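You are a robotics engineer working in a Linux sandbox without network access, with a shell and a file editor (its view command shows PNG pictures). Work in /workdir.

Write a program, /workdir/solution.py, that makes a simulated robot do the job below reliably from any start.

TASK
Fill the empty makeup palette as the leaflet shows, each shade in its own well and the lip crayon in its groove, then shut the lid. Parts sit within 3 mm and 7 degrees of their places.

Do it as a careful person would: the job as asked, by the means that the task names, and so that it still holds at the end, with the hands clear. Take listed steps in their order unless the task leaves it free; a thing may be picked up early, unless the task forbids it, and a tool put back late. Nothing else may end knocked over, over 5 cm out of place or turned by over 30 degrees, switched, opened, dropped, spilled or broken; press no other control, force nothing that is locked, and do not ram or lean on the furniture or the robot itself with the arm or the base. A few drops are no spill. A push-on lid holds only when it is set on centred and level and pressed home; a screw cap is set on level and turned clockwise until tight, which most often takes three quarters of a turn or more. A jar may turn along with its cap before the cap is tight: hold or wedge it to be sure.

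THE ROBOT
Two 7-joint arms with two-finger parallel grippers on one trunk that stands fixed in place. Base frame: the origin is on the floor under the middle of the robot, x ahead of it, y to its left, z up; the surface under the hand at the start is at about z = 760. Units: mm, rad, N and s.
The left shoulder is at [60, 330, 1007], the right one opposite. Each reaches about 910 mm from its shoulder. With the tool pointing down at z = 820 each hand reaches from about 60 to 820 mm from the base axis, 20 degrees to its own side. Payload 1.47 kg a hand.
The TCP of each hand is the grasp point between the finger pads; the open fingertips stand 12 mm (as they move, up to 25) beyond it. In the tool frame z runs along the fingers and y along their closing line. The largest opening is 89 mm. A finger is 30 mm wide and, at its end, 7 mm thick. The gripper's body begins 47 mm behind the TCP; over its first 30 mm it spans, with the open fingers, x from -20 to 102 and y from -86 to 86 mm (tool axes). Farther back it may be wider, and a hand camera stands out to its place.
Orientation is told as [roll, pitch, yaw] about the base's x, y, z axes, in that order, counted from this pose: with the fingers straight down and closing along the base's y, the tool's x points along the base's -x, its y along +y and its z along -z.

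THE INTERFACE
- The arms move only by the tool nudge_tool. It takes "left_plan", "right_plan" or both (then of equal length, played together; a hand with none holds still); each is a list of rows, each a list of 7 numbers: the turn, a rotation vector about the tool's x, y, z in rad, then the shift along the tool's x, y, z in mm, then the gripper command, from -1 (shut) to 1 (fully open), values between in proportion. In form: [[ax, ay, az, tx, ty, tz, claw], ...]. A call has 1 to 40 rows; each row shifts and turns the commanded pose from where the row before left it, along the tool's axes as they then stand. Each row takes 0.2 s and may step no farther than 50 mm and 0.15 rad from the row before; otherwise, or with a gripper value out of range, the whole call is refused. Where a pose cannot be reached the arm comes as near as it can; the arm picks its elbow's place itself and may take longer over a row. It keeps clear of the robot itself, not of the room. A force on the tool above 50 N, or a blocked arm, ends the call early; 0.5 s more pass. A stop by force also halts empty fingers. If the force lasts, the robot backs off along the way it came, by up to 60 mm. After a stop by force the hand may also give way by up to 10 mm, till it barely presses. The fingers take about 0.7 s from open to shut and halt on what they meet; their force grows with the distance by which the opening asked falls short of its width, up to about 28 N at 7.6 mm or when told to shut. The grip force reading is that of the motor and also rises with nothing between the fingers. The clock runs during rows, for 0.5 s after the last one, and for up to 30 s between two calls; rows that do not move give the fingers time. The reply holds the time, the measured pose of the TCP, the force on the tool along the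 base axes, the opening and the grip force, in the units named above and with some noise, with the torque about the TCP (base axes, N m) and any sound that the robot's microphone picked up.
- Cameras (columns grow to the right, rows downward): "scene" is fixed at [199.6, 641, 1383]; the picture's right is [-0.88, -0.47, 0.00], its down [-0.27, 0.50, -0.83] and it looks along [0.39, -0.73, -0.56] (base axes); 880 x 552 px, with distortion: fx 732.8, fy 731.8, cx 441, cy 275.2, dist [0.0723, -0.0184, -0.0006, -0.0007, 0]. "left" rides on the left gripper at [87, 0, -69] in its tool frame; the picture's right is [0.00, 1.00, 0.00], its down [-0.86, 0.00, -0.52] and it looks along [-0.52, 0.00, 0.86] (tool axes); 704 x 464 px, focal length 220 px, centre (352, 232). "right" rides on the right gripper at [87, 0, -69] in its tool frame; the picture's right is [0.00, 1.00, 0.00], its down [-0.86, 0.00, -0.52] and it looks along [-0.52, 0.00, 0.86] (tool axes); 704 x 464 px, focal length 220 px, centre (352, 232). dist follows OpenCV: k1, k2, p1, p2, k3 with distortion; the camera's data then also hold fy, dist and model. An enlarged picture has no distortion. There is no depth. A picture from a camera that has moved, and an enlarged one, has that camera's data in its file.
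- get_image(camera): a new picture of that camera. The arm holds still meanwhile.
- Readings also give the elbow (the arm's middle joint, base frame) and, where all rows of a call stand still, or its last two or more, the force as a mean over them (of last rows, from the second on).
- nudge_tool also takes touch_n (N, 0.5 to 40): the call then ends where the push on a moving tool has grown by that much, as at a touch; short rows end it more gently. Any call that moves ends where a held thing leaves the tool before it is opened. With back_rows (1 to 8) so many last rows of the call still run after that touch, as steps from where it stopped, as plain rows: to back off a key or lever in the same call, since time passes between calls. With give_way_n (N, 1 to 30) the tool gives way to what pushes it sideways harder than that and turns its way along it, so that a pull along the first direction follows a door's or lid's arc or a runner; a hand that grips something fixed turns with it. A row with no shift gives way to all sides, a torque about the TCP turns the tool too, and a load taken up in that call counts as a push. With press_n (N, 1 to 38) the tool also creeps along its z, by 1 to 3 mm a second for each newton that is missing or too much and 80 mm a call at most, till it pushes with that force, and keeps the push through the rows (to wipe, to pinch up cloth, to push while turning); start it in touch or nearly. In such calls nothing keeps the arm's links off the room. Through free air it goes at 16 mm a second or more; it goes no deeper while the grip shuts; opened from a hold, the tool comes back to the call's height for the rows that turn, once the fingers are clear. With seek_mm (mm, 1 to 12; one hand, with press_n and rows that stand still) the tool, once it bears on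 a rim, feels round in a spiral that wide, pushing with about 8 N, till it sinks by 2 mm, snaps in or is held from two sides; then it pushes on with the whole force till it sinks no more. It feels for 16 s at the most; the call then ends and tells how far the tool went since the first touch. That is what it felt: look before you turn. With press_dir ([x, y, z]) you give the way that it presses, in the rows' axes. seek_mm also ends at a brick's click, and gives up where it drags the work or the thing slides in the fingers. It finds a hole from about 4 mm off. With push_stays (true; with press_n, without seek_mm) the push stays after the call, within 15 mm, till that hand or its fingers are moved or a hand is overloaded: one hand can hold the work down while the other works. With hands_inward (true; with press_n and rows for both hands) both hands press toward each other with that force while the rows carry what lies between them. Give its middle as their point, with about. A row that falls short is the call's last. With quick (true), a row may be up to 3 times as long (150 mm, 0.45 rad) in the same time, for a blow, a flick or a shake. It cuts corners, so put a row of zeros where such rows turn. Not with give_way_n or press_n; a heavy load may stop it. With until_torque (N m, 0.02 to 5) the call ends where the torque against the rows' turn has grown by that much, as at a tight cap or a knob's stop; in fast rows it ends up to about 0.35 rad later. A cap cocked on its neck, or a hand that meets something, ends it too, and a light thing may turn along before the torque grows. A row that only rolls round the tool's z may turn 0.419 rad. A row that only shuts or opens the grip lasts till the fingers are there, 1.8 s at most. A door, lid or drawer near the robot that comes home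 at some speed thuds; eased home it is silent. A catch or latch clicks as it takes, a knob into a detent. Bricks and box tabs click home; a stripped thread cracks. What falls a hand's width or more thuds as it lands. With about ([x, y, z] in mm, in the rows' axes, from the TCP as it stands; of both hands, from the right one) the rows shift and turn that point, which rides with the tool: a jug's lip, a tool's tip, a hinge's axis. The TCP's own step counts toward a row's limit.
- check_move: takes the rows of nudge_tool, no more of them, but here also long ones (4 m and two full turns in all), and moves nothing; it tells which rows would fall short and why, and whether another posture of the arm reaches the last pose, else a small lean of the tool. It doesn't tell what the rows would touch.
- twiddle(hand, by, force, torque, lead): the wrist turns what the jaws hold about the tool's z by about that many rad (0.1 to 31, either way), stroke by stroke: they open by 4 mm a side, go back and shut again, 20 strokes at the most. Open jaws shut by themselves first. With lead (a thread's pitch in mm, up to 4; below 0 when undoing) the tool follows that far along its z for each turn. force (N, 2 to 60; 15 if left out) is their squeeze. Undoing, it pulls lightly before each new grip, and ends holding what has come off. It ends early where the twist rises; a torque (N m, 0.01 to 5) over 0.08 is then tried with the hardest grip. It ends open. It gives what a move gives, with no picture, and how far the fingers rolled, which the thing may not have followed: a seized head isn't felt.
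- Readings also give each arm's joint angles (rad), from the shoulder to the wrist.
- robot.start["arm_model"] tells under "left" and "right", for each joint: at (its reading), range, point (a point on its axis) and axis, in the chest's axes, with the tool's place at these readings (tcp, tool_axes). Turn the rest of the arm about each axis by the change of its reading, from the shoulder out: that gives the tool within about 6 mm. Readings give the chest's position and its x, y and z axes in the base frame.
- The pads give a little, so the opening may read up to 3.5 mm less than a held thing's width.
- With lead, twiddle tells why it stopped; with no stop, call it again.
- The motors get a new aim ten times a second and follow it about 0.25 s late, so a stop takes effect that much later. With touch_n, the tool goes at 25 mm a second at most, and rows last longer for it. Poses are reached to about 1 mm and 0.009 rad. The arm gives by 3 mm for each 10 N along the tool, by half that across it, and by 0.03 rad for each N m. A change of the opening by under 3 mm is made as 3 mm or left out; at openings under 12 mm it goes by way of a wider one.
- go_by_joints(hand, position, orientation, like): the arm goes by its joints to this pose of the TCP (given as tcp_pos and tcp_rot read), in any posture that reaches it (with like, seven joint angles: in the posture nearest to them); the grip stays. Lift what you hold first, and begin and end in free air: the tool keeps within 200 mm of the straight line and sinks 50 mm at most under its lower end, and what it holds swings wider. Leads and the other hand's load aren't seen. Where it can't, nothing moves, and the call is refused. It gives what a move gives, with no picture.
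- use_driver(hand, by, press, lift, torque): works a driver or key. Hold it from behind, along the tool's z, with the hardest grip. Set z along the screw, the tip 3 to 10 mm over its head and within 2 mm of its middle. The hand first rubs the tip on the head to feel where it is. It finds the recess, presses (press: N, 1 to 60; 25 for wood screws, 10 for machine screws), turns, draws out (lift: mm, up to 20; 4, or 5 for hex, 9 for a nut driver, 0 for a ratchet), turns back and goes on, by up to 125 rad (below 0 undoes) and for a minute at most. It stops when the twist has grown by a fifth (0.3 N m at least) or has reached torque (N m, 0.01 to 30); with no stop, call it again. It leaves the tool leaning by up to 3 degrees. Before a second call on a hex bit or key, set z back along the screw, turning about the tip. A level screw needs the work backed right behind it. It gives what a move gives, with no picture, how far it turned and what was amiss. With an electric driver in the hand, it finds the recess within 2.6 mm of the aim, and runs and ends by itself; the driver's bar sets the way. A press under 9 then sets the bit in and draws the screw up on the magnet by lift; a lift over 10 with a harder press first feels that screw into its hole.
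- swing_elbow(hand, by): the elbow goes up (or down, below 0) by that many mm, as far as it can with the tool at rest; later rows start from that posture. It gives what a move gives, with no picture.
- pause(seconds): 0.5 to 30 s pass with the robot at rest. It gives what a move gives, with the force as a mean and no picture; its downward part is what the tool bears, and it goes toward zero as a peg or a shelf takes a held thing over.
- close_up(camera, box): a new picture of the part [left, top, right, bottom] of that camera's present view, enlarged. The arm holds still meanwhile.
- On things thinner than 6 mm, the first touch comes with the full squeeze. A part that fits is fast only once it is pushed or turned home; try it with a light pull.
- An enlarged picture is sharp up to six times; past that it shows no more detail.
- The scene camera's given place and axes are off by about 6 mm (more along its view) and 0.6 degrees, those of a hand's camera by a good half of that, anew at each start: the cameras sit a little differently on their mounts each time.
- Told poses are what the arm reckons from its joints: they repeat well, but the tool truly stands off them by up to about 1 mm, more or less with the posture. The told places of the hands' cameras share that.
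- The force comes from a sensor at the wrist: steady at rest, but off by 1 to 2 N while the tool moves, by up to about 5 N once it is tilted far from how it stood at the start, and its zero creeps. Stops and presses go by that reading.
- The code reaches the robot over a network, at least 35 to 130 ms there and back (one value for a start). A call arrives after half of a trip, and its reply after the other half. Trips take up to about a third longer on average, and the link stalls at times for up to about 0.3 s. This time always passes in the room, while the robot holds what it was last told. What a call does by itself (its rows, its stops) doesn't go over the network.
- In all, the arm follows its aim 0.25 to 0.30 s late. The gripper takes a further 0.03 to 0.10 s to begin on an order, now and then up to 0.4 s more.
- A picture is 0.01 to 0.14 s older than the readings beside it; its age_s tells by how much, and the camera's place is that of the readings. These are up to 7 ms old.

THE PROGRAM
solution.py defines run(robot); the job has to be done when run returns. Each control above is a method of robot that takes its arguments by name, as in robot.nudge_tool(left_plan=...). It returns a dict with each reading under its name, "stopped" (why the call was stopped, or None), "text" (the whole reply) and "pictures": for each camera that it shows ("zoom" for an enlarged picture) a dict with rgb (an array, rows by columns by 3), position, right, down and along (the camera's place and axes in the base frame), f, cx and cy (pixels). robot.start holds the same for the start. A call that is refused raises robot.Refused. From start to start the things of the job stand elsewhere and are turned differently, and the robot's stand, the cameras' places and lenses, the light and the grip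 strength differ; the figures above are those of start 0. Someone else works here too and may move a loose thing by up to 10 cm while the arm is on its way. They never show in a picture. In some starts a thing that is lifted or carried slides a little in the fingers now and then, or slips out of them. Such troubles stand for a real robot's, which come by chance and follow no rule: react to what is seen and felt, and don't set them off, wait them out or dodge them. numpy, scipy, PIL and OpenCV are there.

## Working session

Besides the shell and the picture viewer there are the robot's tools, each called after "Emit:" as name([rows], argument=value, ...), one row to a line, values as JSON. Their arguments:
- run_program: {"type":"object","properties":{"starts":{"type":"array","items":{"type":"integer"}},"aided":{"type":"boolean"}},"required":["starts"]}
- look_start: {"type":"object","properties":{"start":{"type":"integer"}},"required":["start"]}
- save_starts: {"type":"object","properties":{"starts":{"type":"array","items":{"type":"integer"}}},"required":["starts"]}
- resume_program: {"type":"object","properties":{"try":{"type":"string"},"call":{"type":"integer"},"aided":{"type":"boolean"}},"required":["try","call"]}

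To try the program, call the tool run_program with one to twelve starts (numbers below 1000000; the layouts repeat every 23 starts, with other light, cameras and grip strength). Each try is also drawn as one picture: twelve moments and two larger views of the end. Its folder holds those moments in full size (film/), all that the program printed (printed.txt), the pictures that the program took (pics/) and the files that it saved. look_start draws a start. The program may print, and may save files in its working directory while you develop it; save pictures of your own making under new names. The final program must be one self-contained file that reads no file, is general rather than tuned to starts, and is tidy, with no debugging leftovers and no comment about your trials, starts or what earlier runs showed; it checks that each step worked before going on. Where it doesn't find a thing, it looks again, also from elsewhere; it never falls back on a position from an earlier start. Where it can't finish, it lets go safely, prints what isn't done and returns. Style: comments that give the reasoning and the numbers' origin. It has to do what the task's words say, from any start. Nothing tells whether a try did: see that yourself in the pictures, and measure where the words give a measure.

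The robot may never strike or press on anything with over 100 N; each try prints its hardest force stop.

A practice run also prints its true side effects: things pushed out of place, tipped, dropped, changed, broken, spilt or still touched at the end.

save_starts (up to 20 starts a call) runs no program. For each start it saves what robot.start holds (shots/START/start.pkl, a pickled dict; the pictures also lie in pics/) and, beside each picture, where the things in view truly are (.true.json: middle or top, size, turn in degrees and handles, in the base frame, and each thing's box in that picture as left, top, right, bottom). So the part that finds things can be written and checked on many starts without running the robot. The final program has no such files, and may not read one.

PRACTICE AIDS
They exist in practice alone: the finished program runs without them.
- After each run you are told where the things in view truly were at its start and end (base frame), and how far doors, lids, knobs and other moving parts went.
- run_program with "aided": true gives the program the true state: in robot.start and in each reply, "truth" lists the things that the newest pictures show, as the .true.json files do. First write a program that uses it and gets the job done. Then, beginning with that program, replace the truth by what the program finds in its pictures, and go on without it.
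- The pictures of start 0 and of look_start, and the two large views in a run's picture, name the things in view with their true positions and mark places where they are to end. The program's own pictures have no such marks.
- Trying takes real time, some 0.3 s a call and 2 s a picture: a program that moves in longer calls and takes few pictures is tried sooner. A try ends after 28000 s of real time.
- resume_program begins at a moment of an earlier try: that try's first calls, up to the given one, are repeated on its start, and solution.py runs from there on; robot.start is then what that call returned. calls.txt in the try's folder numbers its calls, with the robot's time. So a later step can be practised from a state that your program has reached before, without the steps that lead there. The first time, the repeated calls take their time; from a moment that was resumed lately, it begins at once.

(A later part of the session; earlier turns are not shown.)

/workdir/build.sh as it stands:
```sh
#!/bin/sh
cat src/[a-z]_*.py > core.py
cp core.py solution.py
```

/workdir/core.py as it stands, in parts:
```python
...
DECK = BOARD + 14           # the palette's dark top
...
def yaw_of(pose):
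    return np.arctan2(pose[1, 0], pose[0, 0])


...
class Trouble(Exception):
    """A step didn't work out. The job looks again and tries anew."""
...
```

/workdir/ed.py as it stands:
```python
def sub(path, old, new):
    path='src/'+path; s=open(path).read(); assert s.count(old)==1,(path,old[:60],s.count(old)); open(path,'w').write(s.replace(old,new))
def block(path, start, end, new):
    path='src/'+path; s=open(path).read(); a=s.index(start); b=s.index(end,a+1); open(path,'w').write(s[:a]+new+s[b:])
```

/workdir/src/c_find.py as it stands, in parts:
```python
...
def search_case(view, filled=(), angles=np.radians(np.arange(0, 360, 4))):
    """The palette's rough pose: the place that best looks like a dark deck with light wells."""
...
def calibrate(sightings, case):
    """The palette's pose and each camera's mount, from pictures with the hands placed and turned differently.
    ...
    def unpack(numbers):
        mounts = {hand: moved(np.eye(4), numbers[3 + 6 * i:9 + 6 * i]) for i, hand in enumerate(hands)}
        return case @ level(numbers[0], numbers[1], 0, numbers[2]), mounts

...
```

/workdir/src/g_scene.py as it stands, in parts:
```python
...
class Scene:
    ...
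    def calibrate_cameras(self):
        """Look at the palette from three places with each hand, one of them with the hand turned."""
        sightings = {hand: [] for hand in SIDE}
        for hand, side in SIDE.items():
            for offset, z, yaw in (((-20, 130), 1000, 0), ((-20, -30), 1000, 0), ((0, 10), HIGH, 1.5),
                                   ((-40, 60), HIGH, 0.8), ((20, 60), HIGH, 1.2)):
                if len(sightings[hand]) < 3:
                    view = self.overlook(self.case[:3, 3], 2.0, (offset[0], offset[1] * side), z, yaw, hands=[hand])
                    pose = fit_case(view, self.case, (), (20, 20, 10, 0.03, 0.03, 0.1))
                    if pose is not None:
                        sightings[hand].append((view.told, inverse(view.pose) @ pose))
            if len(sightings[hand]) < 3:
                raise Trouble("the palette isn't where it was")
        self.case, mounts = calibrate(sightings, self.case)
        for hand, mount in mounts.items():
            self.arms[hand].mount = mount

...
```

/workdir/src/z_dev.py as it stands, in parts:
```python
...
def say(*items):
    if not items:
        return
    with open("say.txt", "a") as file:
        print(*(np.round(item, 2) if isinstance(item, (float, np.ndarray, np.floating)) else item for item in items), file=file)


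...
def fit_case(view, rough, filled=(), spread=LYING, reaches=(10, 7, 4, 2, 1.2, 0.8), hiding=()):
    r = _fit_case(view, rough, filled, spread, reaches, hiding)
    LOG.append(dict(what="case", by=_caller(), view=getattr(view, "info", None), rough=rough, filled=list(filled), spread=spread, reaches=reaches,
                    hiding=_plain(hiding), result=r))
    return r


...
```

```bash
cd /workdir && cat src/c_find.py src/d_leaflet.py
```

```text
# ---------------------------------------------------------------------------------------------
# Finding the palette
# ---------------------------------------------------------------------------------------------

LYING = (20, 20, 0.02, 1e-4, 1e-4, 0.3)     # spread of a pose that can only slide and turn on the board


def best_match(image, draw, angles):
    """Correlate an image with draw(angle) = (template, mask). Gives (score, row, column, angle)."""
    best = (-1.0, 0, 0, 0.0)
    for angle in angles:
        template, mask = draw(angle)
        template = (template - template[mask].mean()) * mask
        mask = mask.astype(np.float32)
        total, power, product = (cv2.filter2D(a, -1, b, borderType=cv2.BORDER_CONSTANT)
                                 for a, b in ((image, mask), (image ** 2, mask), (image, template)))
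        # The floor under the variance keeps blank places from scoring.
        variance = np.maximum(power - total ** 2 / mask.sum(), 0) + 0.03 ** 2 * mask.sum()
        score = product / np.sqrt(variance * (template ** 2).sum())
        row, column = np.unravel_index(score.argmax(), score.shape)
        best = max(best, (float(score[row, column]), row, column, angle))
    return best


def turned_grid(radius, step, angle):
    """A square grid of places, as x and y in a frame that is turned by this angle."""
    axis = np.arange(-round(radius / step), round(radius / step) + 1) * step
    x, y = np.meshgrid(axis, axis, indexing="ij")
    return x * np.cos(angle) + y * np.sin(angle), y * np.cos(angle) - x * np.sin(angle)


def inside_well(well, x, y, margin):
    kind, at_x, at_y = WELLS[well]
    if kind == "round":
        return np.hypot(x - at_x, y - at_y) < HALF[kind][0] + margin
    return (np.abs(x - at_x) < HALF[kind][0] + margin) & (np.abs(y - at_y) < HALF[kind][1] + margin)


def search_case(view, filled=(), angles=np.radians(np.arange(0, 360, 4))):
    """The palette's rough pose: the place that best looks like a dark deck with light wells."""
    step = 3.0
    flat, points = view.flattened(frame((620, 0, DECK - 2)), (330, 420), step)
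    grey = flat.mean(-1)
    grey = np.where(np.isnan(grey), np.nanmedian(grey), grey)
    grey = np.clip(grey - cv2.GaussianBlur(grey, (0, 0), 25 / step), -0.4, 0.4)

    def draw(angle):
        x, y = turned_grid(140, step, angle)
        mask = (np.abs(x + 4) < CASE_HALF[0] + 4) & (np.abs(y) < CASE_HALF[1] + 8)
        light = (x < -CASE_HALF[0]) | (np.abs(y) > CASE_HALF[1])
        for well in range(len(WELLS)):
            light |= inside_well(well, x, y, 0)
            if well in filled:
                mask &= ~inside_well(well, x, y, 3)
        return light.astype(np.float32), mask

    _, row, column, angle = best_match(grey, draw, angles)
    return level(*points[row, column, :2], DECK, angle)


def fit_case(view, rough, filled=(), spread=LYING, reaches=(10, 7, 4, 2, 1.2), hiding=()):
    """The palette's pose from a rough one, or None where too little of its outline is there."""
    hiding = [*hiding, *(Solid.of_part(WELLS[well][0], seat_of(rough, well), -0.3) for well in filled)]
    pose, matches = fit(view, case_outline(filled), rough, spread, reaches, hiding=hiding)
    hits = matches.hits(pose, PLAY + 0.2 if filled else 0.4)
    lengthwise = np.abs(matches.tangents @ EY) > 0.7
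    enough = min((hits & lengthwise).sum(), (hits & ~lengthwise).sum()) >= 10
    return pose if enough and hits.sum() > 0.5 * matches.in_view.sum() else None


def lid_angle(view, case):
    """The angle at which the open lid's frame best shows as bars that differ from both their sides, or None."""
    front, side = RAIL - LID_LENGTH, CASE_HALF[1] - RAIL
    rails = [(np.linspace((front, 25 * s, 0), (front, 110 * s, 0), 16), -EX) for s in (-1, 1)]
    rails += [(np.linspace((-120, side * s, 0), (-60, side * s, 0), 10), s * EY) for s in (-1, 1)]
    sections = np.vstack([line[:, None] + [w * RAIL * out + h * LID_THICKNESS * EZ for w in (0, 1) for h in (0, 1)]
                          for line, out in rails])
    along = np.vstack([np.tile(np.cross(EZ, out), (len(line), 1)) for line, out in rails])

    def score(angle):
        lid = lid_pose(case, angle)
        corners = view.project(apply(lid, sections))
        middle = corners.mean(1)
        normal = unit(view.project(apply(lid, sections.mean(1) + along)) - middle)[:, ::-1] * (1, -1)
        half = np.abs(((corners - middle[:, None]) * normal[:, None]).sum(-1)).max(1, keepdims=True)
        offsets = np.hstack([-half - 2, -np.maximum(half - 1.5, 0), np.maximum(half - 1.5, 0), half + 2])
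        colours = sample(view.log, middle[:, None] + offsets[..., None] * normal[:, None])
        steps = np.linalg.norm(colours[:, (0, 3)] - colours[:, (1, 2)], axis=-1).min(1)
        copper = (colours[:, 1:3, 0] - colours[:, 1:3, 1]).mean(1) > 0.1
        return (np.minimum(np.nan_to_num(steps) / 0.3, 1) * (0.5 + 0.5 * copper)).mean()

    best, angle = max((score(angle), angle) for angle in np.radians(np.arange(55, 124, 0.25)))  # lower down it falls
    say("  lid seen", np.degrees(angle), best)
    return min(angle, LID_OPEN) if best > 0.55 else None


def calibrate(sightings, case):
    """The palette's pose and each camera's mount, from pictures with the hands placed and turned differently.

    `sightings` maps each hand to its pairs of (told camera pose, palette's pose in that camera's frame).
    The deck is known to be level and at DECK.
    """
    hands = list(sightings)
    corners = np.array([(x, y, 0) for x in (-45, 45) for y in (-90, 90)])
    spread = np.tile([2.5] * 3 + [0.004] * 3, len(hands))   # the mounts' stated scatter, for each axis

    def unpack(numbers):
        mounts = {hand: moved(np.eye(4), numbers[3 + 6 * i:9 + 6 * i]) for i, hand in enumerate(hands)}
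        return case @ level(numbers[0], numbers[1], 0, numbers[2]), mounts

    def errors(numbers):    # in mm, which is about how truly the arm knows its pose
        pose, mounts = unpack(numbers)
        return np.concatenate([(apply(told @ mounts[hand] @ seen, corners) - apply(pose, corners)).ravel()
                               for hand in hands for told, seen in sightings[hand]] + [numbers[3:] / spread])

    best = least_squares(errors, np.zeros(3 + 6 * len(hands)), loss="soft_l1", x_scale="jac")
    return unpack(best.x)


# ---------------------------------------------------------------------------------------------
# Finding the parts
# ---------------------------------------------------------------------------------------------

class Part:
    """A pan or the crayon where it was last seen. `quality` is 3 where all of its outline showed."""

    def __init__(self, kind, pose, colour, quality):
        self.kind, self.pose, self.quality, self.colours = kind, pose, quality, [colour]

    def absorb(self, seen):
        """Take in a new sighting of the same part."""
        self.pose = seen.pose
        self.colours += seen.colours

    @property
    def burnt(self):
        """Whether it was seen only where sunlight burns its colour out."""
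        return np.max(self.colours, axis=1).min() > 245

    @property
    def shade(self):
        return np.median([shade(colour) for colour in self.colours if self.burnt or max(colour) <= 245], axis=0)

    def may_be(self, other):
        return self.burnt or other.burnt or np.linalg.norm(self.shade - other.shade) < 0.5


ANYHOW = (20, 20, 8, 0.3, 0.3, 2.0)     # spread of a loose part's pose: it may lean on the board's edge
WELL_SEEN = 2.3     # wrong fits reach a quality of about 2


def trace_line(view, top):
    """Pixels of the first thin line met on rays from the middle of `top`, with their angles and radii."""
    angles = np.arange(72) * np.pi / 36
    radii = np.arange(3.0, 26.0, 0.2)
    out = np.c_[np.cos(angles), np.sin(angles), np.zeros(len(angles))]
    rays, beside = out[:, None] * radii[:, None], np.cross(EZ, out)[:, None]
    pixels = view.project(apply(top, rays))
    colours = np.mean([sample(view.log, view.project(apply(top, rays + t * beside))) for t in (-0.5, 0, 0.5)], axis=0)
    span = int(np.ceil(max(1.0, 2.2 / view.scale(top[:3, 3])) / 0.2))
    response = np.nan_to_num(strength(THIN_LINE, colours[:, :-2 * span], colours[:, span:-span], colours[:, 2 * span:]))
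    response = cv2.GaussianBlur(response, (5, 1), 0)
    grain = np.percentile(response[:, :15], 95)     # the rays' first 3 mm are plain
    floor = np.maximum(max(FAINTEST[THIN_LINE], 1.7 * grain), 0.25 * response.max(1, keepdims=True))
    peak = (response > floor) & (response >= cv2.dilate(response, np.ones((1, 7), np.uint8)))
    met = np.flatnonzero(peak.any(1))
    first = peak.argmax(1)[met] + span
    return pixels[met, first], angles[met], radii[first]


def fit_pan(view, kind, start, prior, spread, reaches, hiding):
    """The pan whose outline lies within reach of that of `start`, as a Part, or None."""
    pose, matches = fit(view, OUTLINES[kind], start, spread, reaches, prior, hiding)
    line, edge = matches.share(pose, THIN_LINE), matches.share(pose, STEP)
    if line < 0.6 or edge < 0.3:
        return None
    patch = np.stack(np.meshgrid(*[np.linspace(-9, 9, 10)] * 2, [LINE_Z]), -1)[:, :, 0]
    colour = np.nanmedian(sample(view.rgb, view.project(apply(pose, patch))), axis=(0, 1))
    return Part(kind, pose, colour, 2 * line + edge)


def traced_pans(view, rough, kinds=("square", "round"), spread=ANYHOW, hiding=()):
    """The fits of each kind to a pan whose top covers the middle of the top of `rough`."""
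    to_top = frame(LINE_Z * EZ)
    pixels, _, _ = trace_line(view, rough @ to_top)
    if len(pixels) < 30:
        return
    # Tracing again from the line's own middle spreads the points evenly round it.
    middle = np.percentile(view.on_plane(pixels, rough @ to_top), (12, 88), axis=0).mean(0)
    centred = rough @ frame((*middle, 0))
    pixels, angles, radii = trace_line(view, centred @ to_top)
    if len(pixels) < 30:
        return
    bulge = np.clip(radii - np.median(radii), -3, 3) @ np.exp(4j * angles)
    for kind in kinds:
        def errors(pose):
            at = view.on_plane(pixels, pose @ to_top)
            return (np.abs(at).max(1) if kind == "square" else np.linalg.norm(at, axis=1)) - LINE[kind]

        # A square's corners are where the traced line bulges.
        yaw = wrap(np.angle(bulge) / 4 + np.pi / 4, np.pi / 2) if kind == "square" and spread[5] > 0.5 else 0
        prior, pose = rough @ level(0, 0, 0, yaw), centred @ level(0, 0, 0, yaw)
        free = (*spread[:5], spread[5] if kind == "square" else 1e-3)
        for noise in (1.5, 0.5):
            pose = solve(errors, pose, prior, free, noise)
        if (np.abs(errors(pose)) < 0.7).sum() >= 30:
            yield fit_pan(view, kind, pose, prior, free, (1.2, 0.8, 0.6), hiding)


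def best_seen(fits):
    """The best of some fits, or None. A later one has to be clearly better than an earlier one."""
    best = None
    for seen in filter(None, fits):
        if seen.quality > (best.quality + 0.1 if best else WELL_SEEN):
            best = seen
    return best


def search_pans(view, middle, half):
    """All pans whose middles lie in a rectangle of the table."""
    step = 0.5
    flat, points = view.flattened(frame((*middle, BOARD + 13)), np.add(half, 24), step)
    outside = np.isnan(flat).any(-1)
    smooth = cv2.GaussianBlur(np.nan_to_num(flat), (0, 0), 1.0)
    slope = np.sqrt(sum((cv2.Sobel(smooth, -1, *order) ** 2).sum(-1) for order in ((1, 0), (0, 1))))
    edges = (slope > 4 * np.median(slope[~outside])) if not outside.all() else outside
    count, labels, stats, _ = cv2.connectedComponentsWithStats(edges.astype(np.uint8))
    edges = (stats[:, cv2.CC_STAT_AREA] > 25)[labels] & edges | outside
    # A pan's top is a plain patch with room for a circle of 8 to 19 mm radius.
    room = cv2.distanceTransform((~edges).astype(np.uint8), cv2.DIST_L2, 5) * step
    peaks = (room >= cv2.dilate(room, np.ones((25, 25), np.uint8))) & (room > 7) & (room < 19)
    pans, tried = [], []
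    for place in points[peaks][np.argsort(-room[peaks])]:
        if (np.abs(place[:2] - middle) > half).any() or any(np.linalg.norm(place - p) < 8 for p in tried):
            continue
        tried.append(place)
        pan = best_seen(traced_pans(view, frame(place - HALF["square"][2] * EZ)))
        if pan and pan.quality > 2.5 and all(gap(pan.pose, other.pose) > 15 for other in pans):
            pans.append(pan)
    return pans


def fit_crayon(view, rough, spread=(10, 20, 4, 0.1, 1e-3, 0.3), hiding=()):
    """The crayon as a Part, or None."""
    # Its tilt is weakly seen, so that is set free only once the rest fits.
    pose, _ = fit(view, crayon_outline, rough, (*spread[:3], 0.01, *spread[4:]), (7, 5, 3), hiding=hiding)
    pose, matches = fit(view, crayon_outline, pose, spread, (3, 2, 1.2, 0.8, 0.6), rough, hiding)
    hits = matches.hits(pose)
    along = np.abs(matches.points[:, 1])
    band, end = np.isclose(along, BAND), along > HALF["crayon"][1] - 2
    # A highlight may run along the crayon, so the reddest of several lines counts.
    body = np.stack(np.meshgrid(np.linspace(-40, 40, 17), (-4, 0, 4), 0), -1)[:, :, 0, (1, 0, 2)]
    red = np.nan_to_num(redness(sample(view.log, view.project(apply(pose, body))))).max(0) > 0.35
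    # The band needn't show: between the fingers it lies in deep shade. One end is enough.
    quality = 1.5 * (hits[~band & ~end].mean() + min(hits[end].sum() / 10, 1))
    return Part("crayon", pose, (1, 1, 1), quality) if red.mean() > 0.5 else None   # its shade doesn't matter


def rough_crayon(view, middle, half):
    """The pose of a red bar with no red round it near a rectangle of the table, or None."""
    step = 1.5
    flat, points = view.flattened(frame((*middle, BOARD + 7)), np.add(half, 60), step)
    red = np.clip(np.nan_to_num(redness(flat)) - 0.25, 0, 0.4).astype(np.float32)
    radius, half_length, _ = HALF["crayon"]

    def draw(angle):
        x, y = turned_grid(60, step, angle)
        bar = (np.abs(x) < radius) & (np.abs(y) < half_length)
        return bar.astype(np.float32), (np.abs(x) < radius + 9) & (np.abs(y) < half_length + 9)

    score, row, column, angle = best_match(red, draw, np.radians(np.arange(0, 180, 3)))
    return level(*points[row, column], angle) if score > 0.65 else None


def fit_part(view, kind, rough, spread=ANYHOW, hiding=()):
    """The part of this kind near a rough pose, or None. It is first looked for just there, and at that tilt."""
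    free = np.array(spread, float)
    free[{"crayon": 4, "round": 5, "square": []}[kind]] = 1e-3      # a turn about its own axis can't be seen
    firm = np.minimum(free, (20, 20, 1.0, 0.01, 0.01, 0.1))
    if kind == "crayon":
        return best_seen(fit_crayon(view, rough, loose, hiding) for loose in (firm, np.minimum(free, 6 * firm)))
    start, _ = fit(view, OUTLINES[kind], rough, firm, (3, 2), hiding=hiding)
    return best_seen([fit_pan(view, kind, start, rough, free, (1.2, 0.8, 0.6), hiding),
                      fit_pan(view, kind, rough, rough, free, (5, 4, 3, 2, 1.2, 0.8, 0.6), hiding),
                      *traced_pans(view, rough, (kind,), spread, hiding)])


def bare_board(view, case):
    """Places round the palette, and how far each is from anything but plain board."""
    step = 2.0
    flat, points = view.flattened(frame((case[0, 3] - 80, case[1, 3], BOARD)), (150, 290), step)
    # Shadows change the brightness but hardly the tint; pegs, parts and the board's rim make sharp steps.
    tint = np.exp(flat) - 24
    tint /= tint.mean(-1, keepdims=True)
    from_case = Solid(case, (-64, -116, -14), (64, 116, 0)).distances(points.reshape(-1, 3)).reshape(points.shape[:2])
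    board = np.nanmedian(tint[(from_case > 15) & (from_case < 40)], axis=0)
    sharp = np.linalg.norm(flat - cv2.GaussianBlur(flat, (0, 0), 2.0), axis=-1)
    plain = (np.linalg.norm(tint - board, axis=-1) < 0.22) & (sharp < 0.1) & (from_case > 0)
    plain[[0, -1]] = plain[:, [0, -1]] = False
    return points, cv2.distanceTransform(plain.astype(np.uint8), cv2.DIST_L2, 5) * step


# ---------------------------------------------------------------------------------------------
# Reading the leaflet
# ---------------------------------------------------------------------------------------------

LEANING = frame(axes=turn((LEAFLET_LEAN - np.pi / 2) * EY))     # the leaflet's frame in an upright one


def drawing_outline(_eye):
    """In the upright frame: a fit that keeps the leaflet's foot level tells its yaw far better than a free one."""
    edge, out = ring("square", np.multiply(CASE_HALF, DRAWING_SCALE), 72, 0.9)
    return [(apply(LEANING, edge), apply(LEANING, np.cross(EZ, out)), apply(LEANING, out), RISE)]


def search_drawing(view, case):
    """The rough place of the drawing "from above": an upright dark deck with coloured wells, on light paper."""
    step = 1.0

    def draw(angle):
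        x, y = np.divide(turned_grid(56, step, angle), DRAWING_SCALE)
        wells = np.any([inside_well(well, x, y, -1) for well in range(len(WELLS))], axis=0)
        paper = (np.abs(x) > CASE_HALF[0]) | (np.abs(y) > CASE_HALF[1])
        return (paper + 0.6 * wells).astype(np.float32), (np.abs(x) < CASE_HALF[0] + 22) & (np.abs(y) < CASE_HALF[1] + 6)

    found = []
    for behind in range(100, 220, 20):
        plane = level(case[0, 3] + behind, case[1, 3], DRAWING_Z) @ LEANING
        flat, points = view.flattened(plane, (90, 260), step)
        bright = flat.max(-1)
        bright = np.where(np.isnan(bright), np.nanmedian(bright), bright)
        score, row, column, _ = best_match(bright, draw, np.radians((-4, 0, 4)))
        found.append((score, behind, points[row, column]))
    return max(found)[2]


def read_drawing(view, place):
    """(share of the outline that fits, the leaflet's pose, each pan's colour), or None where a well isn't seen."""
    upright, matches = fit(view, drawing_outline, frame(place), (30, 20, 20, 1e-3, 0.02, 0.1), (4, 3, 2, 1, 0.6))
    share, pose = matches.share(upright, RISE), upright @ LEANING
    patch = np.stack(np.meshgrid(*[np.linspace(-8, 8, 7)] * 2, [0]), -1)[:, :, 0]

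    def seen(x, y):
        return sample(view.rgb, view.project(apply(pose, (patch + (x, y, 0)) * DRAWING_SCALE))).reshape(-1, 3)

    wells = np.array([seen(x, y) for _, x, y in WELLS[:10]])
    # A well is of one colour unless the lid's frame crosses it.
    if share < 0.7 or not np.log(wells + 25).std(1).max() < 0.1:
        return None
    # The bare paper above and below the drawing tells the colour of the light.
    paper = np.nanmedian(np.vstack([seen(x, y) for x in (-95, 95) for y in (-80, -40, 40, 80)]), axis=0)
    return share, pose, np.median(wells, axis=1) / paper


def shade(colour):
    """A colour as a point in the plane. Hue counts most: sunlight changes brightness and bleaches."""
    red, green, blue = np.asarray(colour, float) / max(colour)
    point = np.array([red - (green + blue) / 2, (green - blue) * np.sqrt(0.75)])
    return point / (np.linalg.norm(point) + 0.15)
```

```bash
cd /workdir && cat src/f_arm.py
```

```text
# ---------------------------------------------------------------------------------------------
# An arm
# ---------------------------------------------------------------------------------------------

class Trouble(Exception):
    """A step didn't work out. The job looks again and tries anew."""


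class Missing(Trouble):
    """A part wasn't found in a search of the whole table, so trying again at once is of no use."""


class Arm:
    def __init__(self, robot, hand):
        self.robot, self.hand, self.reply = robot, hand, robot.start
        self.aim = self.stance      # the commanded pose, from which a call's rows go on
        self.lag = np.zeros(6)      # how far it lately stayed behind its aim, on average
        self.opening = WIDEST       # as asked
        self.clicked = False
        self.part = None            # what it holds,
        self.held = None            # that part's pose in the tool's frame,
        self.taken_at = None        # and the tool's pose as it gripped
        self.mount = np.eye(4)
        self.first_view = View(robot.start["pictures"][hand], self.mount)
        self.camera = inverse(self.pose) @ self.first_view.told

    def reading(self, name):
        return self.reply[f"{self.hand}_{name}"]

    @property
    def pose(self):
        return frame(self.reading("tcp_pos"), Rotation.from_euler("xyz", self.reading("tcp_rot")).as_matrix() @ DOWN)

    @property
    def stance(self):
        return stance_of(self.hand, self.pose, self.reading("joint angles")[6])

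    @property
    def width(self):
        return self.reading("gripper_width")

    @property
    def splay(self):
        """How far the elbow is swung aside: the third joint reads 0 with the elbow on top."""
        return abs(self.reading("joint angles")[2])

    def play(self, stances, **options):
        """Go through these stances, one a row. Gives why the robot stopped early, or None."""
        for first in range(0, len(stances), 40):
            poses = poses_of([self.aim, *stances[first:first + 40]])
            steps = [inverse(a) @ b for a, b in zip(poses, poses[1:])]
            claw = 2 * self.opening / WIDEST - 1
            rows = [np.r_[turn_vector(step[:3, :3]), step[:3, 3], claw].tolist() for step in steps]
            self.reply = self.robot.nudge_tool(**{self.hand + "_plan": rows}, **options)
            self.clicked |= any("heard" in line and "click" in line for line in self.reply["text"].splitlines())
            self.aim = np.array(stances[first:first + 40][-1])
            say(*news(self.reply, options))
            if self.reply["stopped"] or "press_n" in options:
                self.aim, self.lag = self.stance, np.zeros(6)
                return self.reply["stopped"]
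            self.lag = (self.lag + np.clip(self.aim - self.stance, -1.5, 1.5)) / 2
        return None

    def rest(self):
        return self.play([self.aim] * 3)

    def move(self, goal, step, rest=0, **options):
        """Go straight to a stance in rows of at most `step` mm, and stay there for `rest` rows."""
        stances = between(self.aim, goal, step, np.clip(0.004 * step, 0.02, 0.135))
        return self.play([*stances[1:], *[goal] * rest], **options)

    def creep(self, pose, step, **options):
        """A short move that allows for the half millimetre by which the arm stays behind its aim."""
        return self.move(stance_of(self.hand, pose, self.reading("joint angles")[6]) + self.lag, step, **options)

    def press(self, force, stir=0.0):
        """Push straight down; with `stir`, while going out to a circle of that radius, round it and back."""
        radii = stir * np.r_[0, 0.5, np.ones(16), 0.5, 0, 0] if stir else np.zeros(3)
        stances = np.tile(self.aim, (len(radii), 1))
        stances[:, :2] += [r * np.array([np.cos(i * np.pi / 8), np.sin(i * np.pi / 8)]) for i, r in enumerate(radii)]
        return self.play(stances, press_n=force, press_dir=(-self.pose[2, :3]).tolist())

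    def travel(self, route, step):
        """Follow a route, halting at each corner so that it isn't cut."""
        for goal in route:
            # An arm that sets out with its elbow aside winds its shoulder up against a stop.
            if self.splay > 0.45:
                self.reply = self.robot.swing_elbow(hand=self.hand, by=150)
            stopped = self.move(goal, step, rest=2)
            for _ in range(4):      # after a long move the elbow may still be settling
                if not stopped and np.linalg.norm((self.stance - goal)[:3]) > 2:
                    stopped = self.rest()
            if stopped:
                raise Trouble(f"the {self.hand} arm was {stopped}")
            off = self.stance - goal
            if np.linalg.norm(off[:3]) > (6 if goal[2] < 950 else 15) or np.linalg.norm(off[3:]) > 0.05:
                say("short", goal, off, self.reading("joint angles"))
                self.aim = self.stance
                raise Trouble(f"the {self.hand} arm fell short")

    def open_to(self, opening):
        if opening != self.opening:
            self.opening = opening
            self.play([self.aim] * 2)

    def grips(self, kind):
        """Whether the shut fingers stand at this part's breadth. The pads give by up to 3.5 mm."""
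        return self.opening == 0 and abs(self.width - breadth(kind) + 1) < 3

    def look(self, point, zoom):
        """An enlarged picture round a point."""
        size = np.array(self.first_view.rgb.shape[1::-1])
        local = apply(inverse(self.pose @ self.camera @ self.mount), point)
        middle = local[:2] / max(local[2], 1) * self.first_view.f + self.first_view.centre
        half = size / zoom / 2
        middle = np.clip(middle, half, size - half)
        box = np.r_[middle - half, middle + half].round().astype(int).tolist()
        return View(self.robot.close_up(camera=self.hand, box=box)["pictures"]["zoom"], self.mount)

    def fingers(self):
        """The fingers as solids, for what they hide."""
        inner, tip = self.width / 2, fingertip(self.width)
        return [Solid(self.pose, (-16, low, -45), (16, low + 14, tip), 1.5) for low in (inner, -inner - 14)]
```

```bash
cd /workdir && cat src/h_job.py; cat st.sh
```

```text
# ---------------------------------------------------------------------------------------------
# The job
# ---------------------------------------------------------------------------------------------

IN_FINGERS = (1.0, 10, 5, 0.3, 0.02, 0.02)      # a held part can only slide and turn between the pads
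IN_WELL = (3, 3, 0.5, 0.005, 0.005, 0.1)        # a seated one is level
EASY = 6.0      # a move that costs more is compared with going by way of a spot on the board


def sits(kind, seat, pose):
    """Whether both ends of a part lie where they do on its well's floor. On the rim it is 6 mm higher."""
    ends = np.outer((-1, 1), EY) * HALF[kind][1] + LINE_Z * EZ
    return np.linalg.norm(apply(pose, ends) - apply(seat, ends), axis=1).max() < 2.4


class Job(Scene):
    def __init__(self, robot):
        super().__init__(robot)
        self.upset = False      # whether the last step went wrong
        self.handled = None     # the part that the last step was about
        self.why = None         # what last went wrong

    def miss(self, part, near):
        """Forget where a part was, and search for it."""
        self.loose.remove(part)
        self.scan(near[:3, 3])

    def take(self, part, move):
        """Pick a part up. Gives False if it lies otherwise than planned for, and must be planned for anew."""
        arm, kind = self.arms[move.hand], part.kind
        self.handled, part.pose = part, move.source
        arm.opening = move.opening
        lookout = above_take(taking(kind, move.source, move.grip))
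        self.go(arm, lookout)
        view = arm.look(part.pose[:3, 3], 1.8 if kind == "crayon" else 3.5)
        seen = fit_part(view, kind, part.pose, hiding=[self.deck(), *arm.fingers()])
        if seen is not None and seen.may_be(part):
            part.absorb(seen)
            # Depth is the least sure. What lies neither in a well nor on top of something can't be above the board.
            sight, excess = part.pose[:3, 3] - view.eye, part.pose[2, 3] - BOARD - HALF[kind][2]
            if 0 < excess < 7 and not self.on_deck(part):
                part.pose = shifted(part.pose, -excess * sight / sight[2])
        elif self.look_at(part):    # the lid may hide it from the hand that is about to take it
            say("  hidden")
            self.go(arm, lookout)
        else:
            say("  not there")
            self.miss(part, part.pose)
            return False
        say("  take", move.hand, part.pose[:3, 3], "change", *diff(move.source, part.pose), seen and seen.quality)
        tool = taking(kind, part.pose, move.grip)
        hover = above_take(tool)
        cost = approach_cost(arm.hand, tool, hover, arm.opening, self.solids(without=[part], margin=0.3))
        if np.isinf(cost) or np.linalg.norm((part.pose - move.source)[:3, 3]) > 8:
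            return False

        arm.creep(shifted(tool, 0.35 * (hover - tool)[:3, 3]), 10)
        arm.creep(tool, 3, touch_n=5)
        if arm.pose[2, 3] - tool[2, 3] > 3:
            raise Trouble("the fingers met something on the way down")
        arm.open_to(0)
        if not arm.grips(kind):
            say("  width", arm.width)
            arm.open_to(move.opening)
            raise Trouble("the grip missed")
        arm.part, arm.held, arm.taken_at = part, inverse(tool) @ part.pose, arm.pose
        if arm.creep(hover, 12):
            raise Trouble("the part slipped out")
        return True

    def measure_over_well(self, arm, well):
        """Measure the held part and the palette in one picture. Gives the palette's pose as the arm sees it."""
        kind, pose = arm.part.kind, arm.pose @ arm.held
        view = arm.look((pose[:3, 3] + seat_of(self.case, well)[:3, 3]) / 2, 1.9 if kind == "crayon" else 2.4)
        # Next to the pads its outline may lie in deep shade or in glare; then the rest has to do.
        seen = fit_part(view, kind, pose, IN_FINGERS) or fit_part(view, kind, pose, IN_FINGERS, arm.fingers())
        if seen is None:
            raise Trouble("the part doesn't show in the fingers")
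        say("  held", *diff(pose, seen.pose), seen.quality)
        arm.part.absorb(seen)
        arm.held = inverse(arm.pose) @ seen.pose
        if self.allotted().get(well) is not arm.part:
            raise Trouble("seen close up, the pan is of another shade")
        case = self.track_case(view, self.seated, arm.fingers())
        if case is None:
            raise Trouble("the palette isn't where it was")
        return case

    @staticmethod
    def sink(arm, seated, lowest):
        """Lower the tool toward the pose at which its part is seated, as far as `lowest`. Gives whether it went in."""
        # Each halt on the way down tells more about how far the arm stays behind its aim.
        for height, step in ((10, 8), (5, 3), (1.5, 2)):
            if arm.creep(shifted(seated, (WELL_DEPTH + height) * EZ), step):
                raise Trouble("the part slipped out")
        arm.creep(lowest, 1.2, touch_n=3)
        say("   in", (arm.pose - seated)[:3, 3], "drop", (lowest - seated)[2, 3])
        # The play is hardly more than the arm's own error, so a part often lands on the rim, where the tool
        # reads 4 to 5 mm high. Stirred there, it sinks till it is on the floor or the fingertips are on the deck.
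        below = seated[2, 3] + 2
        for radius in (1.2, 2.2):
            if arm.pose[2, 3] > below and arm.grips(arm.part.kind):
                arm.press(3, stir=radius)
                say("   stir", (arm.pose - seated)[:3, 3], arm.reading("force"))
                below = max(below, lowest[2, 3] + 0.3)
        return arm.pose[2, 3] <= below or not arm.grips(arm.part.kind)

    def insert(self, arm, well, place):
        """Lower the held part into its well; `place` is its pose there in the palette's frame."""
        kind = arm.part.kind
        for _ in range(3):
            hover = above_set(self.case @ place @ inverse(arm.held))
            if kind == "crayon":    # it would hide its groove from the camera, so it waits a little beside it
                hover = min((shifted(hover, aside * self.case[:3, 0]) for aside in (-16, 16)),
                            key=lambda pose: strain(arm.hand, stance_of(arm.hand, pose))[0])
            self.go(arm, hover)
            arm.rest()
            seat = self.measure_over_well(arm, well) @ place
            tool = seat @ inverse(arm.held)
            lowest = lifted_clear(tool, kind, seat[2, 3] + WELL_DEPTH - HALF[kind][2])
            width = breadth(kind) + RELEASE_OPENING
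            solids = self.solids(without=[arm.part], margin=0.3)
            if (lowest[2, 3] - tool[2, 3] > WELL_DEPTH - 0.5
                    or np.isinf(approach_cost(arm.hand, shifted(lowest, EZ), above_set(lowest), width, solids))):
                raise Trouble("the part has slid too far in the fingers")
            if self.sink(arm, tool, lowest):
                return
            arm.creep(shifted(arm.pose, 12 * EZ), 6)
        raise Trouble("the part doesn't go into its well")

    @staticmethod
    def let_go(arm):
        part = arm.part
        part.pose = arm.pose @ arm.held
        arm.open_to(breadth(part.kind) + RELEASE_OPENING)
        arm.part = None
        arm.creep(shifted(arm.pose, SET_HOVER * EZ), 10)

    def check_seat(self, part, well):
        """Count a part as seated or as loose. Seen aslant, one that stands too high shows out of place."""
        self.handled, seen = part, None
        place = seat_of(self.case, well)[:3, 3]
        inward = 1 if place[1] < 0 else -1
        for x, y in ((-90, 0), (-70, 70)) if part.kind == "crayon" else ((20, 160), (-70, -90)):
            view = self.overlook(place, 3.6, (x, y * inward))
            case = self.track_case(view, {*self.seated, well})
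            if case is None:
                continue
            seat = min(twins(part.kind, seat_of(case, well)), key=lambda twin: np.abs(twin - part.pose).sum())
            # Height and tilt are less surely seen than whether the whole outline fits at the floor's height.
            for spread, least in ((IN_WELL, 2.55), (ANYHOW, WELL_SEEN)):
                seen = fit_part(view, part.kind, seat, spread, [self.deck()])
                say("  seat", well, *((*diff(seat, seen.pose), seen.quality) if seen else ()))
                if seen is not None and seen.quality > least and sits(part.kind, seat, seen.pose):
                    part.absorb(seen)
                    if well not in self.seated:
                        self.loose.remove(part)
                        self.seated[well] = part
                    return
        if case is None:
            raise Trouble("the palette isn't where it was")
        if self.seated.pop(well, None):
            self.loose.append(part)
        if seen is None:
            raise Trouble("the part doesn't show in its well")
        part.absorb(seen)

    def set_down(self, arm, tool):
        """Lower the held part by touch, and let it go."""
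        self.go(arm, above_set(tool))
        for force in (4, 7):    # the force reading may jump as the arm sets off
            if arm.grips(arm.part.kind) and arm.pose[2, 3] - tool[2, 3] > 3:
                arm.creep(shifted(tool, -EZ), 2.5, touch_n=force)
        say("  down", (arm.pose - tool)[:3, 3], arm.reading("force"))
        self.let_go(arm)

    def by_way_of_a_spot(self, part, well):
        """(whole cost, first move) of setting a part on the board, from where a hand can bring it to its well."""
        seat = seat_of(self.case, well)
        view = self.overlook(self.case[:3, 3] - (80, 0, 14), 1.15, offset=(-20, 0), z=1000)
        points, room = bare_board(view, self.case)
        now = self.solids(without=[part])
        then = self.solids(without=[part, *filter(self.on_deck, self.loose)], lid=LID_OPEN)
        spots = []
        for row, column in np.argwhere(room[::5, ::5] > (13 if part.kind == "crayon" else 24)) * 5:
            for yaw in (0, np.pi / 4, np.pi / 2, -np.pi / 4) if part.kind == "crayon" else (0,):
                pose = level(*points[row, column, :2], BOARD + 7, yaw)
                line = apply(pose, np.outer(np.linspace(-1, 1, 7) * (HALF[part.kind][1] - HALF[part.kind][0]), EY))
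                cells = np.clip(((line - points[0, 0])[:, :2] / 2).round().astype(int), 0, np.subtract(room.shape, 1))
                if room[tuple(cells.T)].min() > 13:
                    way = gap(pose, part.pose) + gap(pose, seat)
                    spots.append((way / 100 + (pose[0, 3] - self.case[0, 3] + abs(pose[1, 3]) / 2) / 50
                                  - min(room[row, column], 35) / 5, pose))
        best, tried = (np.inf, NO_MOVE), []
        for _, pose in sorted(spots, key=lambda spot: spot[0]):
            if best[0] < 3 or len(tried) >= (10 if np.isfinite(best[0]) else 40):
                break
            if any(gap(pose, other) < 25 and abs(yaw_of(pose) - yaw_of(other)) < 0.1 for other in tried):
                continue
            tried.append(pose)
            second = best_move(part.kind, pose, seat, then)
            if second.cost < best[0]:
                first = best_move(part.kind, part.pose, pose, now)
                if first.cost + second.cost < best[0]:
                    best = (first.cost + second.cost, first)
        return best

    def set_aside(self, part, well, below=np.inf):
        """Move a part to a better spot on the board, if that can be done for less than a cost."""
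        cost, move = self.by_way_of_a_spot(part, well)
        say("  by spot", cost, move.hand, None if move.target is None else move.target[:3, 3])
        if cost < below and self.take(part, move):
            self.set_down(self.arms[move.hand], move.target @ move.grip)
            if not self.look_at(part):
                raise Trouble("the part doesn't show where it was set down")
        return cost < below

    def fill(self, well):
        """One step toward filling a well: bring its part there, or clear the way for that."""
        allotted = self.allotted()
        if well not in allotted:
            self.scan(near=self.case[:3, 3])
            if well not in self.allotted():
                raise Missing("its part isn't found")
            return
        part, seat = allotted[well], seat_of(self.case, well)
        say("well", well, part.pose[:3, 3], part.shade - self.shades[well], part.burnt, self.arms["left"].reply["time"], self.arms["right"].reply["time"])
        for w, other in allotted.items():
            if np.linalg.norm((other.pose - seat_of(self.case, w))[:3, 3]) < 4:
                self.check_seat(other, w)
                if w in self.seated:
                    return
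        self.handled = part
        others = {w: other for w, other in allotted.items() if w != well}
        for w, other in others.items():
            if self.on_deck(other) and self.set_aside(other, w):
                return
        if not can_take(part.kind, part.pose, self.solids(without=[part], lid=LID_OPEN)):
            if can_take(part.kind, part.pose, self.solids(without=[part], lid=LID_UPRIGHT)):
                self.swing_lid(LID_UPRIGHT)     # it lies under the open lid
                blocker = well
            else:
                blocker = min(others, key=lambda w: gap(others[w].pose, part.pose), default=well)
            if gap(allotted[blocker].pose, part.pose) > 90 or not self.set_aside(allotted[blocker], blocker):
                raise Trouble("its part can't be reached")
            return
        self.swing_lid(LID_OPEN)
        move = best_move(part.kind, part.pose, seat, self.solids(without=[part]))
        say("  direct", move.cost, move.hand, move.opening)
        if move.cost > EASY and self.set_aside(part, well, below=move.cost - 2):
            return
        if move is NO_MOVE:
            raise Trouble("its part can't be brought to its well")
        arm, place = self.arms[move.hand], inverse(self.case) @ move.target
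        if self.take(part, move):
            self.insert(arm, well, place)
            self.let_go(arm)
            self.check_seat(part, well)

    def inspect(self):
        """Look at every filled well once more: a later part or a slip may have upset it."""
        parts = dict(self.seated)
        for well, part in parts.items():
            self.check_seat(part, well)
        for well, (part, _) in self.match(list(parts.values()), list(parts)).items():
            if part is not parts[well] and well in self.seated:
                say("  wrong shade in", well)
                self.loose.append(self.seated.pop(well))

    def push_lid(self, to):
        """Push the lid with shut fingers along its arc."""
        _, hand, stances = lid_path(self.case, self.lid, to, self.solids(without=["lid"]))
        if hand is None:
            raise Trouble("the lid can't be reached")
        say("lid", hand, stances[0], stances[-1])
        arm = self.arms[hand]
        arm.open_to(0)
        self.go(arm, poses_of(stances[0])[0])
        arm.play(stances[1:], touch_n=6)
        say("  swung", arm.reply["stopped"], arm.reading("force"))
        self.lid = to
        arm.move(arm.aim + np.r_[(stances[-4] - stances[-1])[:3], 0, 0, 0], 10)

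    def swing_lid(self, to):
        if abs(to - self.lid) > 0.1:
            self.push_lid(to)
            self.find_lid()
            if abs(to - self.lid) > 0.1:
                raise Trouble("the lid didn't follow the fingers")

    def shut_lid(self):
        """Ease the lid over, and press on its front edge until the catch takes."""
        if self.lid > 0.5:
            self.push_lid(0.3)
        spot = apply(self.case, (-CASE_HALF[0] + 8, 0, LID_THICKNESS))
        _, hand, stances = easiest_path(
            lambda axes: [frame(spot + z * EZ - tips_of(axes, 0.5).mean(0), axes) for z in (50, -3)],
            self.solids(without=["lid"]))
        if hand is None:
            raise Trouble("the lid can't be reached")
        arm = self.arms[hand]
        arm.open_to(0)
        self.go(arm, poses_of(stances[0])[0])

        def feel():
            """How high the lid's front is felt: about 1.5 mm shut, 6.5 on the catch, below 0 with no lid there."""
            arm.move(stances[1], 2, touch_n=2.5)
            say("  touch", arm.pose[2, 3] - stances[1][2] - 3, arm.reading("force"), arm.clicked)
            return arm.pose[2, 3] - stances[1][2] - 3

        arm.clicked, unloaded = False, arm.reading("force")[2]
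        if feel() < -1.5:
            self.lid = LID_OPEN
            raise Trouble("the lid hasn't come down")
        # Each 2 mm adds 3.5 N through the arm's give, and a catch takes up to 35 N. A press by force
        # would strike the lid as the catch gives way; this one eases off.
        for _ in range(16):
            if arm.clicked or arm.reading("force")[2] - unloaded > 39:
                break
            arm.move(arm.aim - np.r_[2 * EZ, 0, 0, 0], 3)
            say("  press", arm.pose[2, 3] - stances[1][2] - 3, arm.reading("force"), arm.clicked)
        arm.move(stances[1] + np.r_[18 * EZ, 0, 0, 0], 6)
        height = feel()
        arm.move(stances[0], 15)
        if not -1.5 < height < 4.2:
            raise Trouble("the catch hasn't taken")

    def empty_hands(self):
        """Put back what a hand still holds, and bring the hands up."""
        for arm in self.arms.values():
            if arm.part is not None and arm.grips(arm.part.kind):
                self.set_down(arm, arm.taken_at)
            elif arm.part is not None:
                arm.part.pose, arm.part = arm.pose @ arm.held, None
            if arm.pose[2, 3] < DECK + 30:
                arm.creep(shifted(arm.pose, SET_HOVER * EZ), 10)

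    def recover(self):
        """After a step went wrong, look again at all that it may have changed."""
        self.empty_hands()
        if self.case is not None:
            self.find_case()
        if self.shades is not None and self.lid > 0.5:
            self.find_lid()
        part = self.handled
        if part in self.loose:
            part.pose = level(*part.pose[:2, 3], min(part.pose[2, 3], DECK + 7), yaw_of(part.pose))
            if not self.look_at(part):
                self.miss(part, part.pose)
        self.upset = False

    def persist(self, step, done=lambda: True, tries=4):
        """Repeat a step until it is done. Gives whether it is."""
        for _ in range(tries):
            try:
                if self.upset:
                    self.recover()
                step()
                if done():
                    return True
            except (Trouble, self.robot.Refused) as trouble:
                say("TROUBLE", trouble)
                self.upset, self.why = True, trouble
                if isinstance(trouble, Missing):
                    break
        return False

    def run(self):
        """Do the job. Gives what is left undone, or None."""
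        for step in (self.find_case, self.calibrate_cameras, self.read_leaflet, self.find_lid, self.scan):
            if not self.persist(step):
                return "the palette isn't filled and its lid isn't shut"
        say("case", self.case[:3, 3], np.degrees(yaw_of(self.case)), [a.mount[:3, 3] for a in self.arms.values()])
        for _ in range(2):
            for well in self.empty_wells():
                self.persist(lambda: well in self.seated or self.fill(well), lambda: well in self.seated, tries=8)
            if self.persist(self.inspect) and not self.empty_wells():
                return None if self.persist(self.shut_lid) else "the lid isn't shut"
        return f"wells {self.empty_wells()} aren't filled, and the lid is left open"

    def withdraw(self):
        self.empty_hands()
        for arm in self.arms.values():
            self.park(arm)


def run(robot):
    job = Job(robot)
    undone = job.run()
    if undone:
        print(f"Not done: {undone} (the last trouble: {job.why}).")
    job.upset = False
    if not job.persist(job.withdraw):
        print("Not done: the hands aren't withdrawn.")
#!/bin/sh
# summary of the say logs of a run
for d in runs/$1*; do echo "== $d stirs $(grep -c stir $d/say.txt) seats $(grep -c '  seat' $d/say.txt) spots $(grep -c '  down' $d/say.txt) $(grep '  touch\|  press' $d/say.txt | awk '{printf "%s ", ($1=="press") ? "p"$5 : $2}')"; grep "TROUBLE\|no case\|hidden\|not there\|wrong\|short\|thud" $d/say.txt | cut -c1-90 | sort | uniq -c; done
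```

```bash
cd /workdir && cat > e1.py <<'EOF'
from ed import *
sub('g_scene.py', """                    pose = fit_case(view, self.case, (), (20, 20, 10, 0.03, 0.03, 0.1))
""", """                    rough = search_case(view, (), yaw_of(self.case) + np.radians((-3, 0, 3)))
                    pose = fit_case(view, rough, (), (20, 20, 10, 0.03, 0.03, 0.1))
""")
sub('g_scene.py', """        self.case, mounts = calibrate(sightings, self.case)
""", """        case, mounts, worst = calibrate(sightings, self.case)
        say("  calibrated", worst)
        if worst > 3:   # twice what the arms' own error explains
            raise Trouble("the palette moved between the pictures")
        self.case = case
""")
sub('c_find.py', """    \"\"\"The palette's pose and each camera's mount, from pictures with the hands placed and turned differently.

    `sightings` maps each hand to its pairs of (told camera pose, palette's pose in that camera's frame).
    The deck is known to be level and at DECK.
""", """    \"\"\"(the palette's pose, each camera's mount, the worst misfit in mm) from pictures taken from several places.

    `sightings` maps each hand to its pairs of (told camera pose, palette's pose in that camera's frame).
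    The deck is known to be level and at DECK.
""")
sub('c_find.py', """    return unpack(best.x)
""", """    return (*unpack(best.x), np.abs(best.fun[:-len(spread)]).max())
""")
EOF
python3 e1.py && ./build.sh && cat lg.py && cat src/z_dev.py && ls t_*.py && ls runs | tail -30
```

```text
"""access to the logs of a run"""
from dev import *
import core
from core import *
np.set_printoptions(suppress=True,precision=2,linewidth=200)
class Run:
    def __init__(s,prefix):
        s.dir=sorted(glob.glob('runs/'+prefix+'*'))[-1]; s.log=pickle.load(open(s.dir+'/dump.pkl','rb'))
        s.pics=sorted(glob.glob(s.dir+'/pics/*_zoom.png'),key=lambda f:int(f.split('/')[-1].split('_')[0]))
    def view(s,e): return View(load(s.pics[e['view']['index']]),e['view']['mount'])
def solids(plain): return [Solid(p,-h,h,m,c) for p,h,m,c in plain]
def refit(r,e):
    v=r.view(e)
    if e['what']=='part': return core._fit_part(v,e['kind'],e['rough'],e['spread'],solids(e['hiding']))
    if e['what']=='case': return core._fit_case(v,e['rough'],e['filled'],e['spread'],e['reaches'],solids(e['hiding']))
def crop(im,v,pt,k,h=300,w=300):
    c=((v.project(np.asarray(pt,float))+.5)*k).astype(int); im=im[::-1,::-1]
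    im=np.pad(im,((h,h),(w,w),(0,0))); return im[c[1]:c[1]+2*h,c[0]:c[0]+2*w][::-1,::-1]
def scene_of(r,filled=range(11)):
    """a Scene with the run's case and leaflet"""
    sc=Scene.__new__(Scene); sc.loose=[]; sc.seated={w:None for w in filled}; sc.lid=LID_OPEN
    e=[e for e in r.log if e['what']=='lid'][0]; sc.case=e['case']; k=e['view']['index']
    mounts={x['view']['hand']:x['view']['mount'] for x in r.log if x['view']}
    a,b=(View(load(r.pics[i]),mounts['right']) for i in (k-2,k-1))
    sc.leaflet=read_drawing(b,search_drawing(a,sc.case))[1]
    return sc


# ---- development only ----
LOG = []
_look, _fit_part, _fit_case, _search_pans, _run, _lid_angle = Arm.look, fit_part, fit_case, search_pans, run, lid_angle
_count = [0]


def diff(a, b):
    e = inverse(a) @ b
    return e[:3, 3], np.degrees(turn_vector(e[:3, :3]))


def news(reply, options):
    items = ["    stop: " + reply["stopped"][:110]] if reply["stopped"] and "touch_n" not in options else []
    return items + [f"    {line} {reply['time']}" for line in reply["text"].splitlines() if "heard" in line]


def say(*items):
    if not items:
        return
    with open("say.txt", "a") as file:
        print(*(np.round(item, 2) if isinstance(item, (float, np.ndarray, np.floating)) else item for item in items), file=file)


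def _dev_look(self, point, zoom):
    close_up, got = self.robot.close_up, {}

    class Spy:
        def close_up(_, **k):
            got.update(close_up(**k))
            return got
    robot, self.robot = self.robot, Spy()
    try:
        view = _look(self, point, zoom)
    finally:
        self.robot = robot
    view.info = dict(index=_count[0], hand=self.hand, mount=self.mount, tcp=self.pose, width=self.width, truth=got.get("truth"), time=self.reply["time"])
    _count[0] += 1
    return view


def _plain(solids):
    return [(s.pose, s.half, s.margin, s.cylinder) for s in solids]


def _caller():
    import sys
    return sys._getframe(2).f_code.co_name + "/" + sys._getframe(3).f_code.co_name


def fit_part(view, kind, rough, spread=ANYHOW, hiding=()):
    r = _fit_part(view, kind, rough, spread, hiding)
    LOG.append(dict(what="part", by=_caller(), view=getattr(view, "info", None), kind=kind, rough=rough, spread=spread, hiding=_plain(hiding),
                    result=r and (r.pose, r.quality, r.colours[0])))
    return r


def fit_case(view, rough, filled=(), spread=LYING, reaches=(10, 7, 4, 2, 1.2, 0.8), hiding=()):
    r = _fit_case(view, rough, filled, spread, reaches, hiding)
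    LOG.append(dict(what="case", by=_caller(), view=getattr(view, "info", None), rough=rough, filled=list(filled), spread=spread, reaches=reaches,
                    hiding=_plain(hiding), result=r))
    return r


def search_pans(view, middle, half):
    r = _search_pans(view, middle, half)
    LOG.append(dict(what="search", by=_caller(), view=view.info, middle=middle, half=half, result=[(p.kind, p.pose, p.quality, p.colours[0]) for p in r]))
    return r


def lid_angle(view, case):
    r = _lid_angle(view, case)
    LOG.append(dict(what="lid", by=_caller(), view=view.info, case=case, result=r))
    return r


def run(robot):
    import pickle
    np.set_printoptions(suppress=True, precision=2, linewidth=200)
    Arm.look = _dev_look
    try:
        _run(robot)
    finally:
        pickle.dump(LOG, open("dump.pkl", "wb"))
t_a.py
t_b.py
t_c.py
t_case.py
t_col.py
t_cr.py
t_cr2.py
t_d.py
t_dump.py
t_e.py
t_f.py
t_g.py
t_h.py
t_i.py
t_j.py
t_k.py
t_l.py
t_leaf.py
t_leaf0.py
t_lid.py
t_line.py
t_m.py
t_n.py
t_o.py
t_p.py
t_pan.py
t_plan.py
t_q.py
t_r.py
t_route.py
t_s.py
t_search.py
023_start5
023_start6
024_start0
025_start3
025_start7
025_start8
025_start9
026_start9
027_start10
027_start11
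027_start12
027_start13
027_start14
027_start15
028_start16
029_start16
030_start17
030_start18
030_start19
030_start20
030_start21
030_start22
031_start19
032_start19
033_start19
034_start19
035_start24
035_start27
035_start36
035_start42
```

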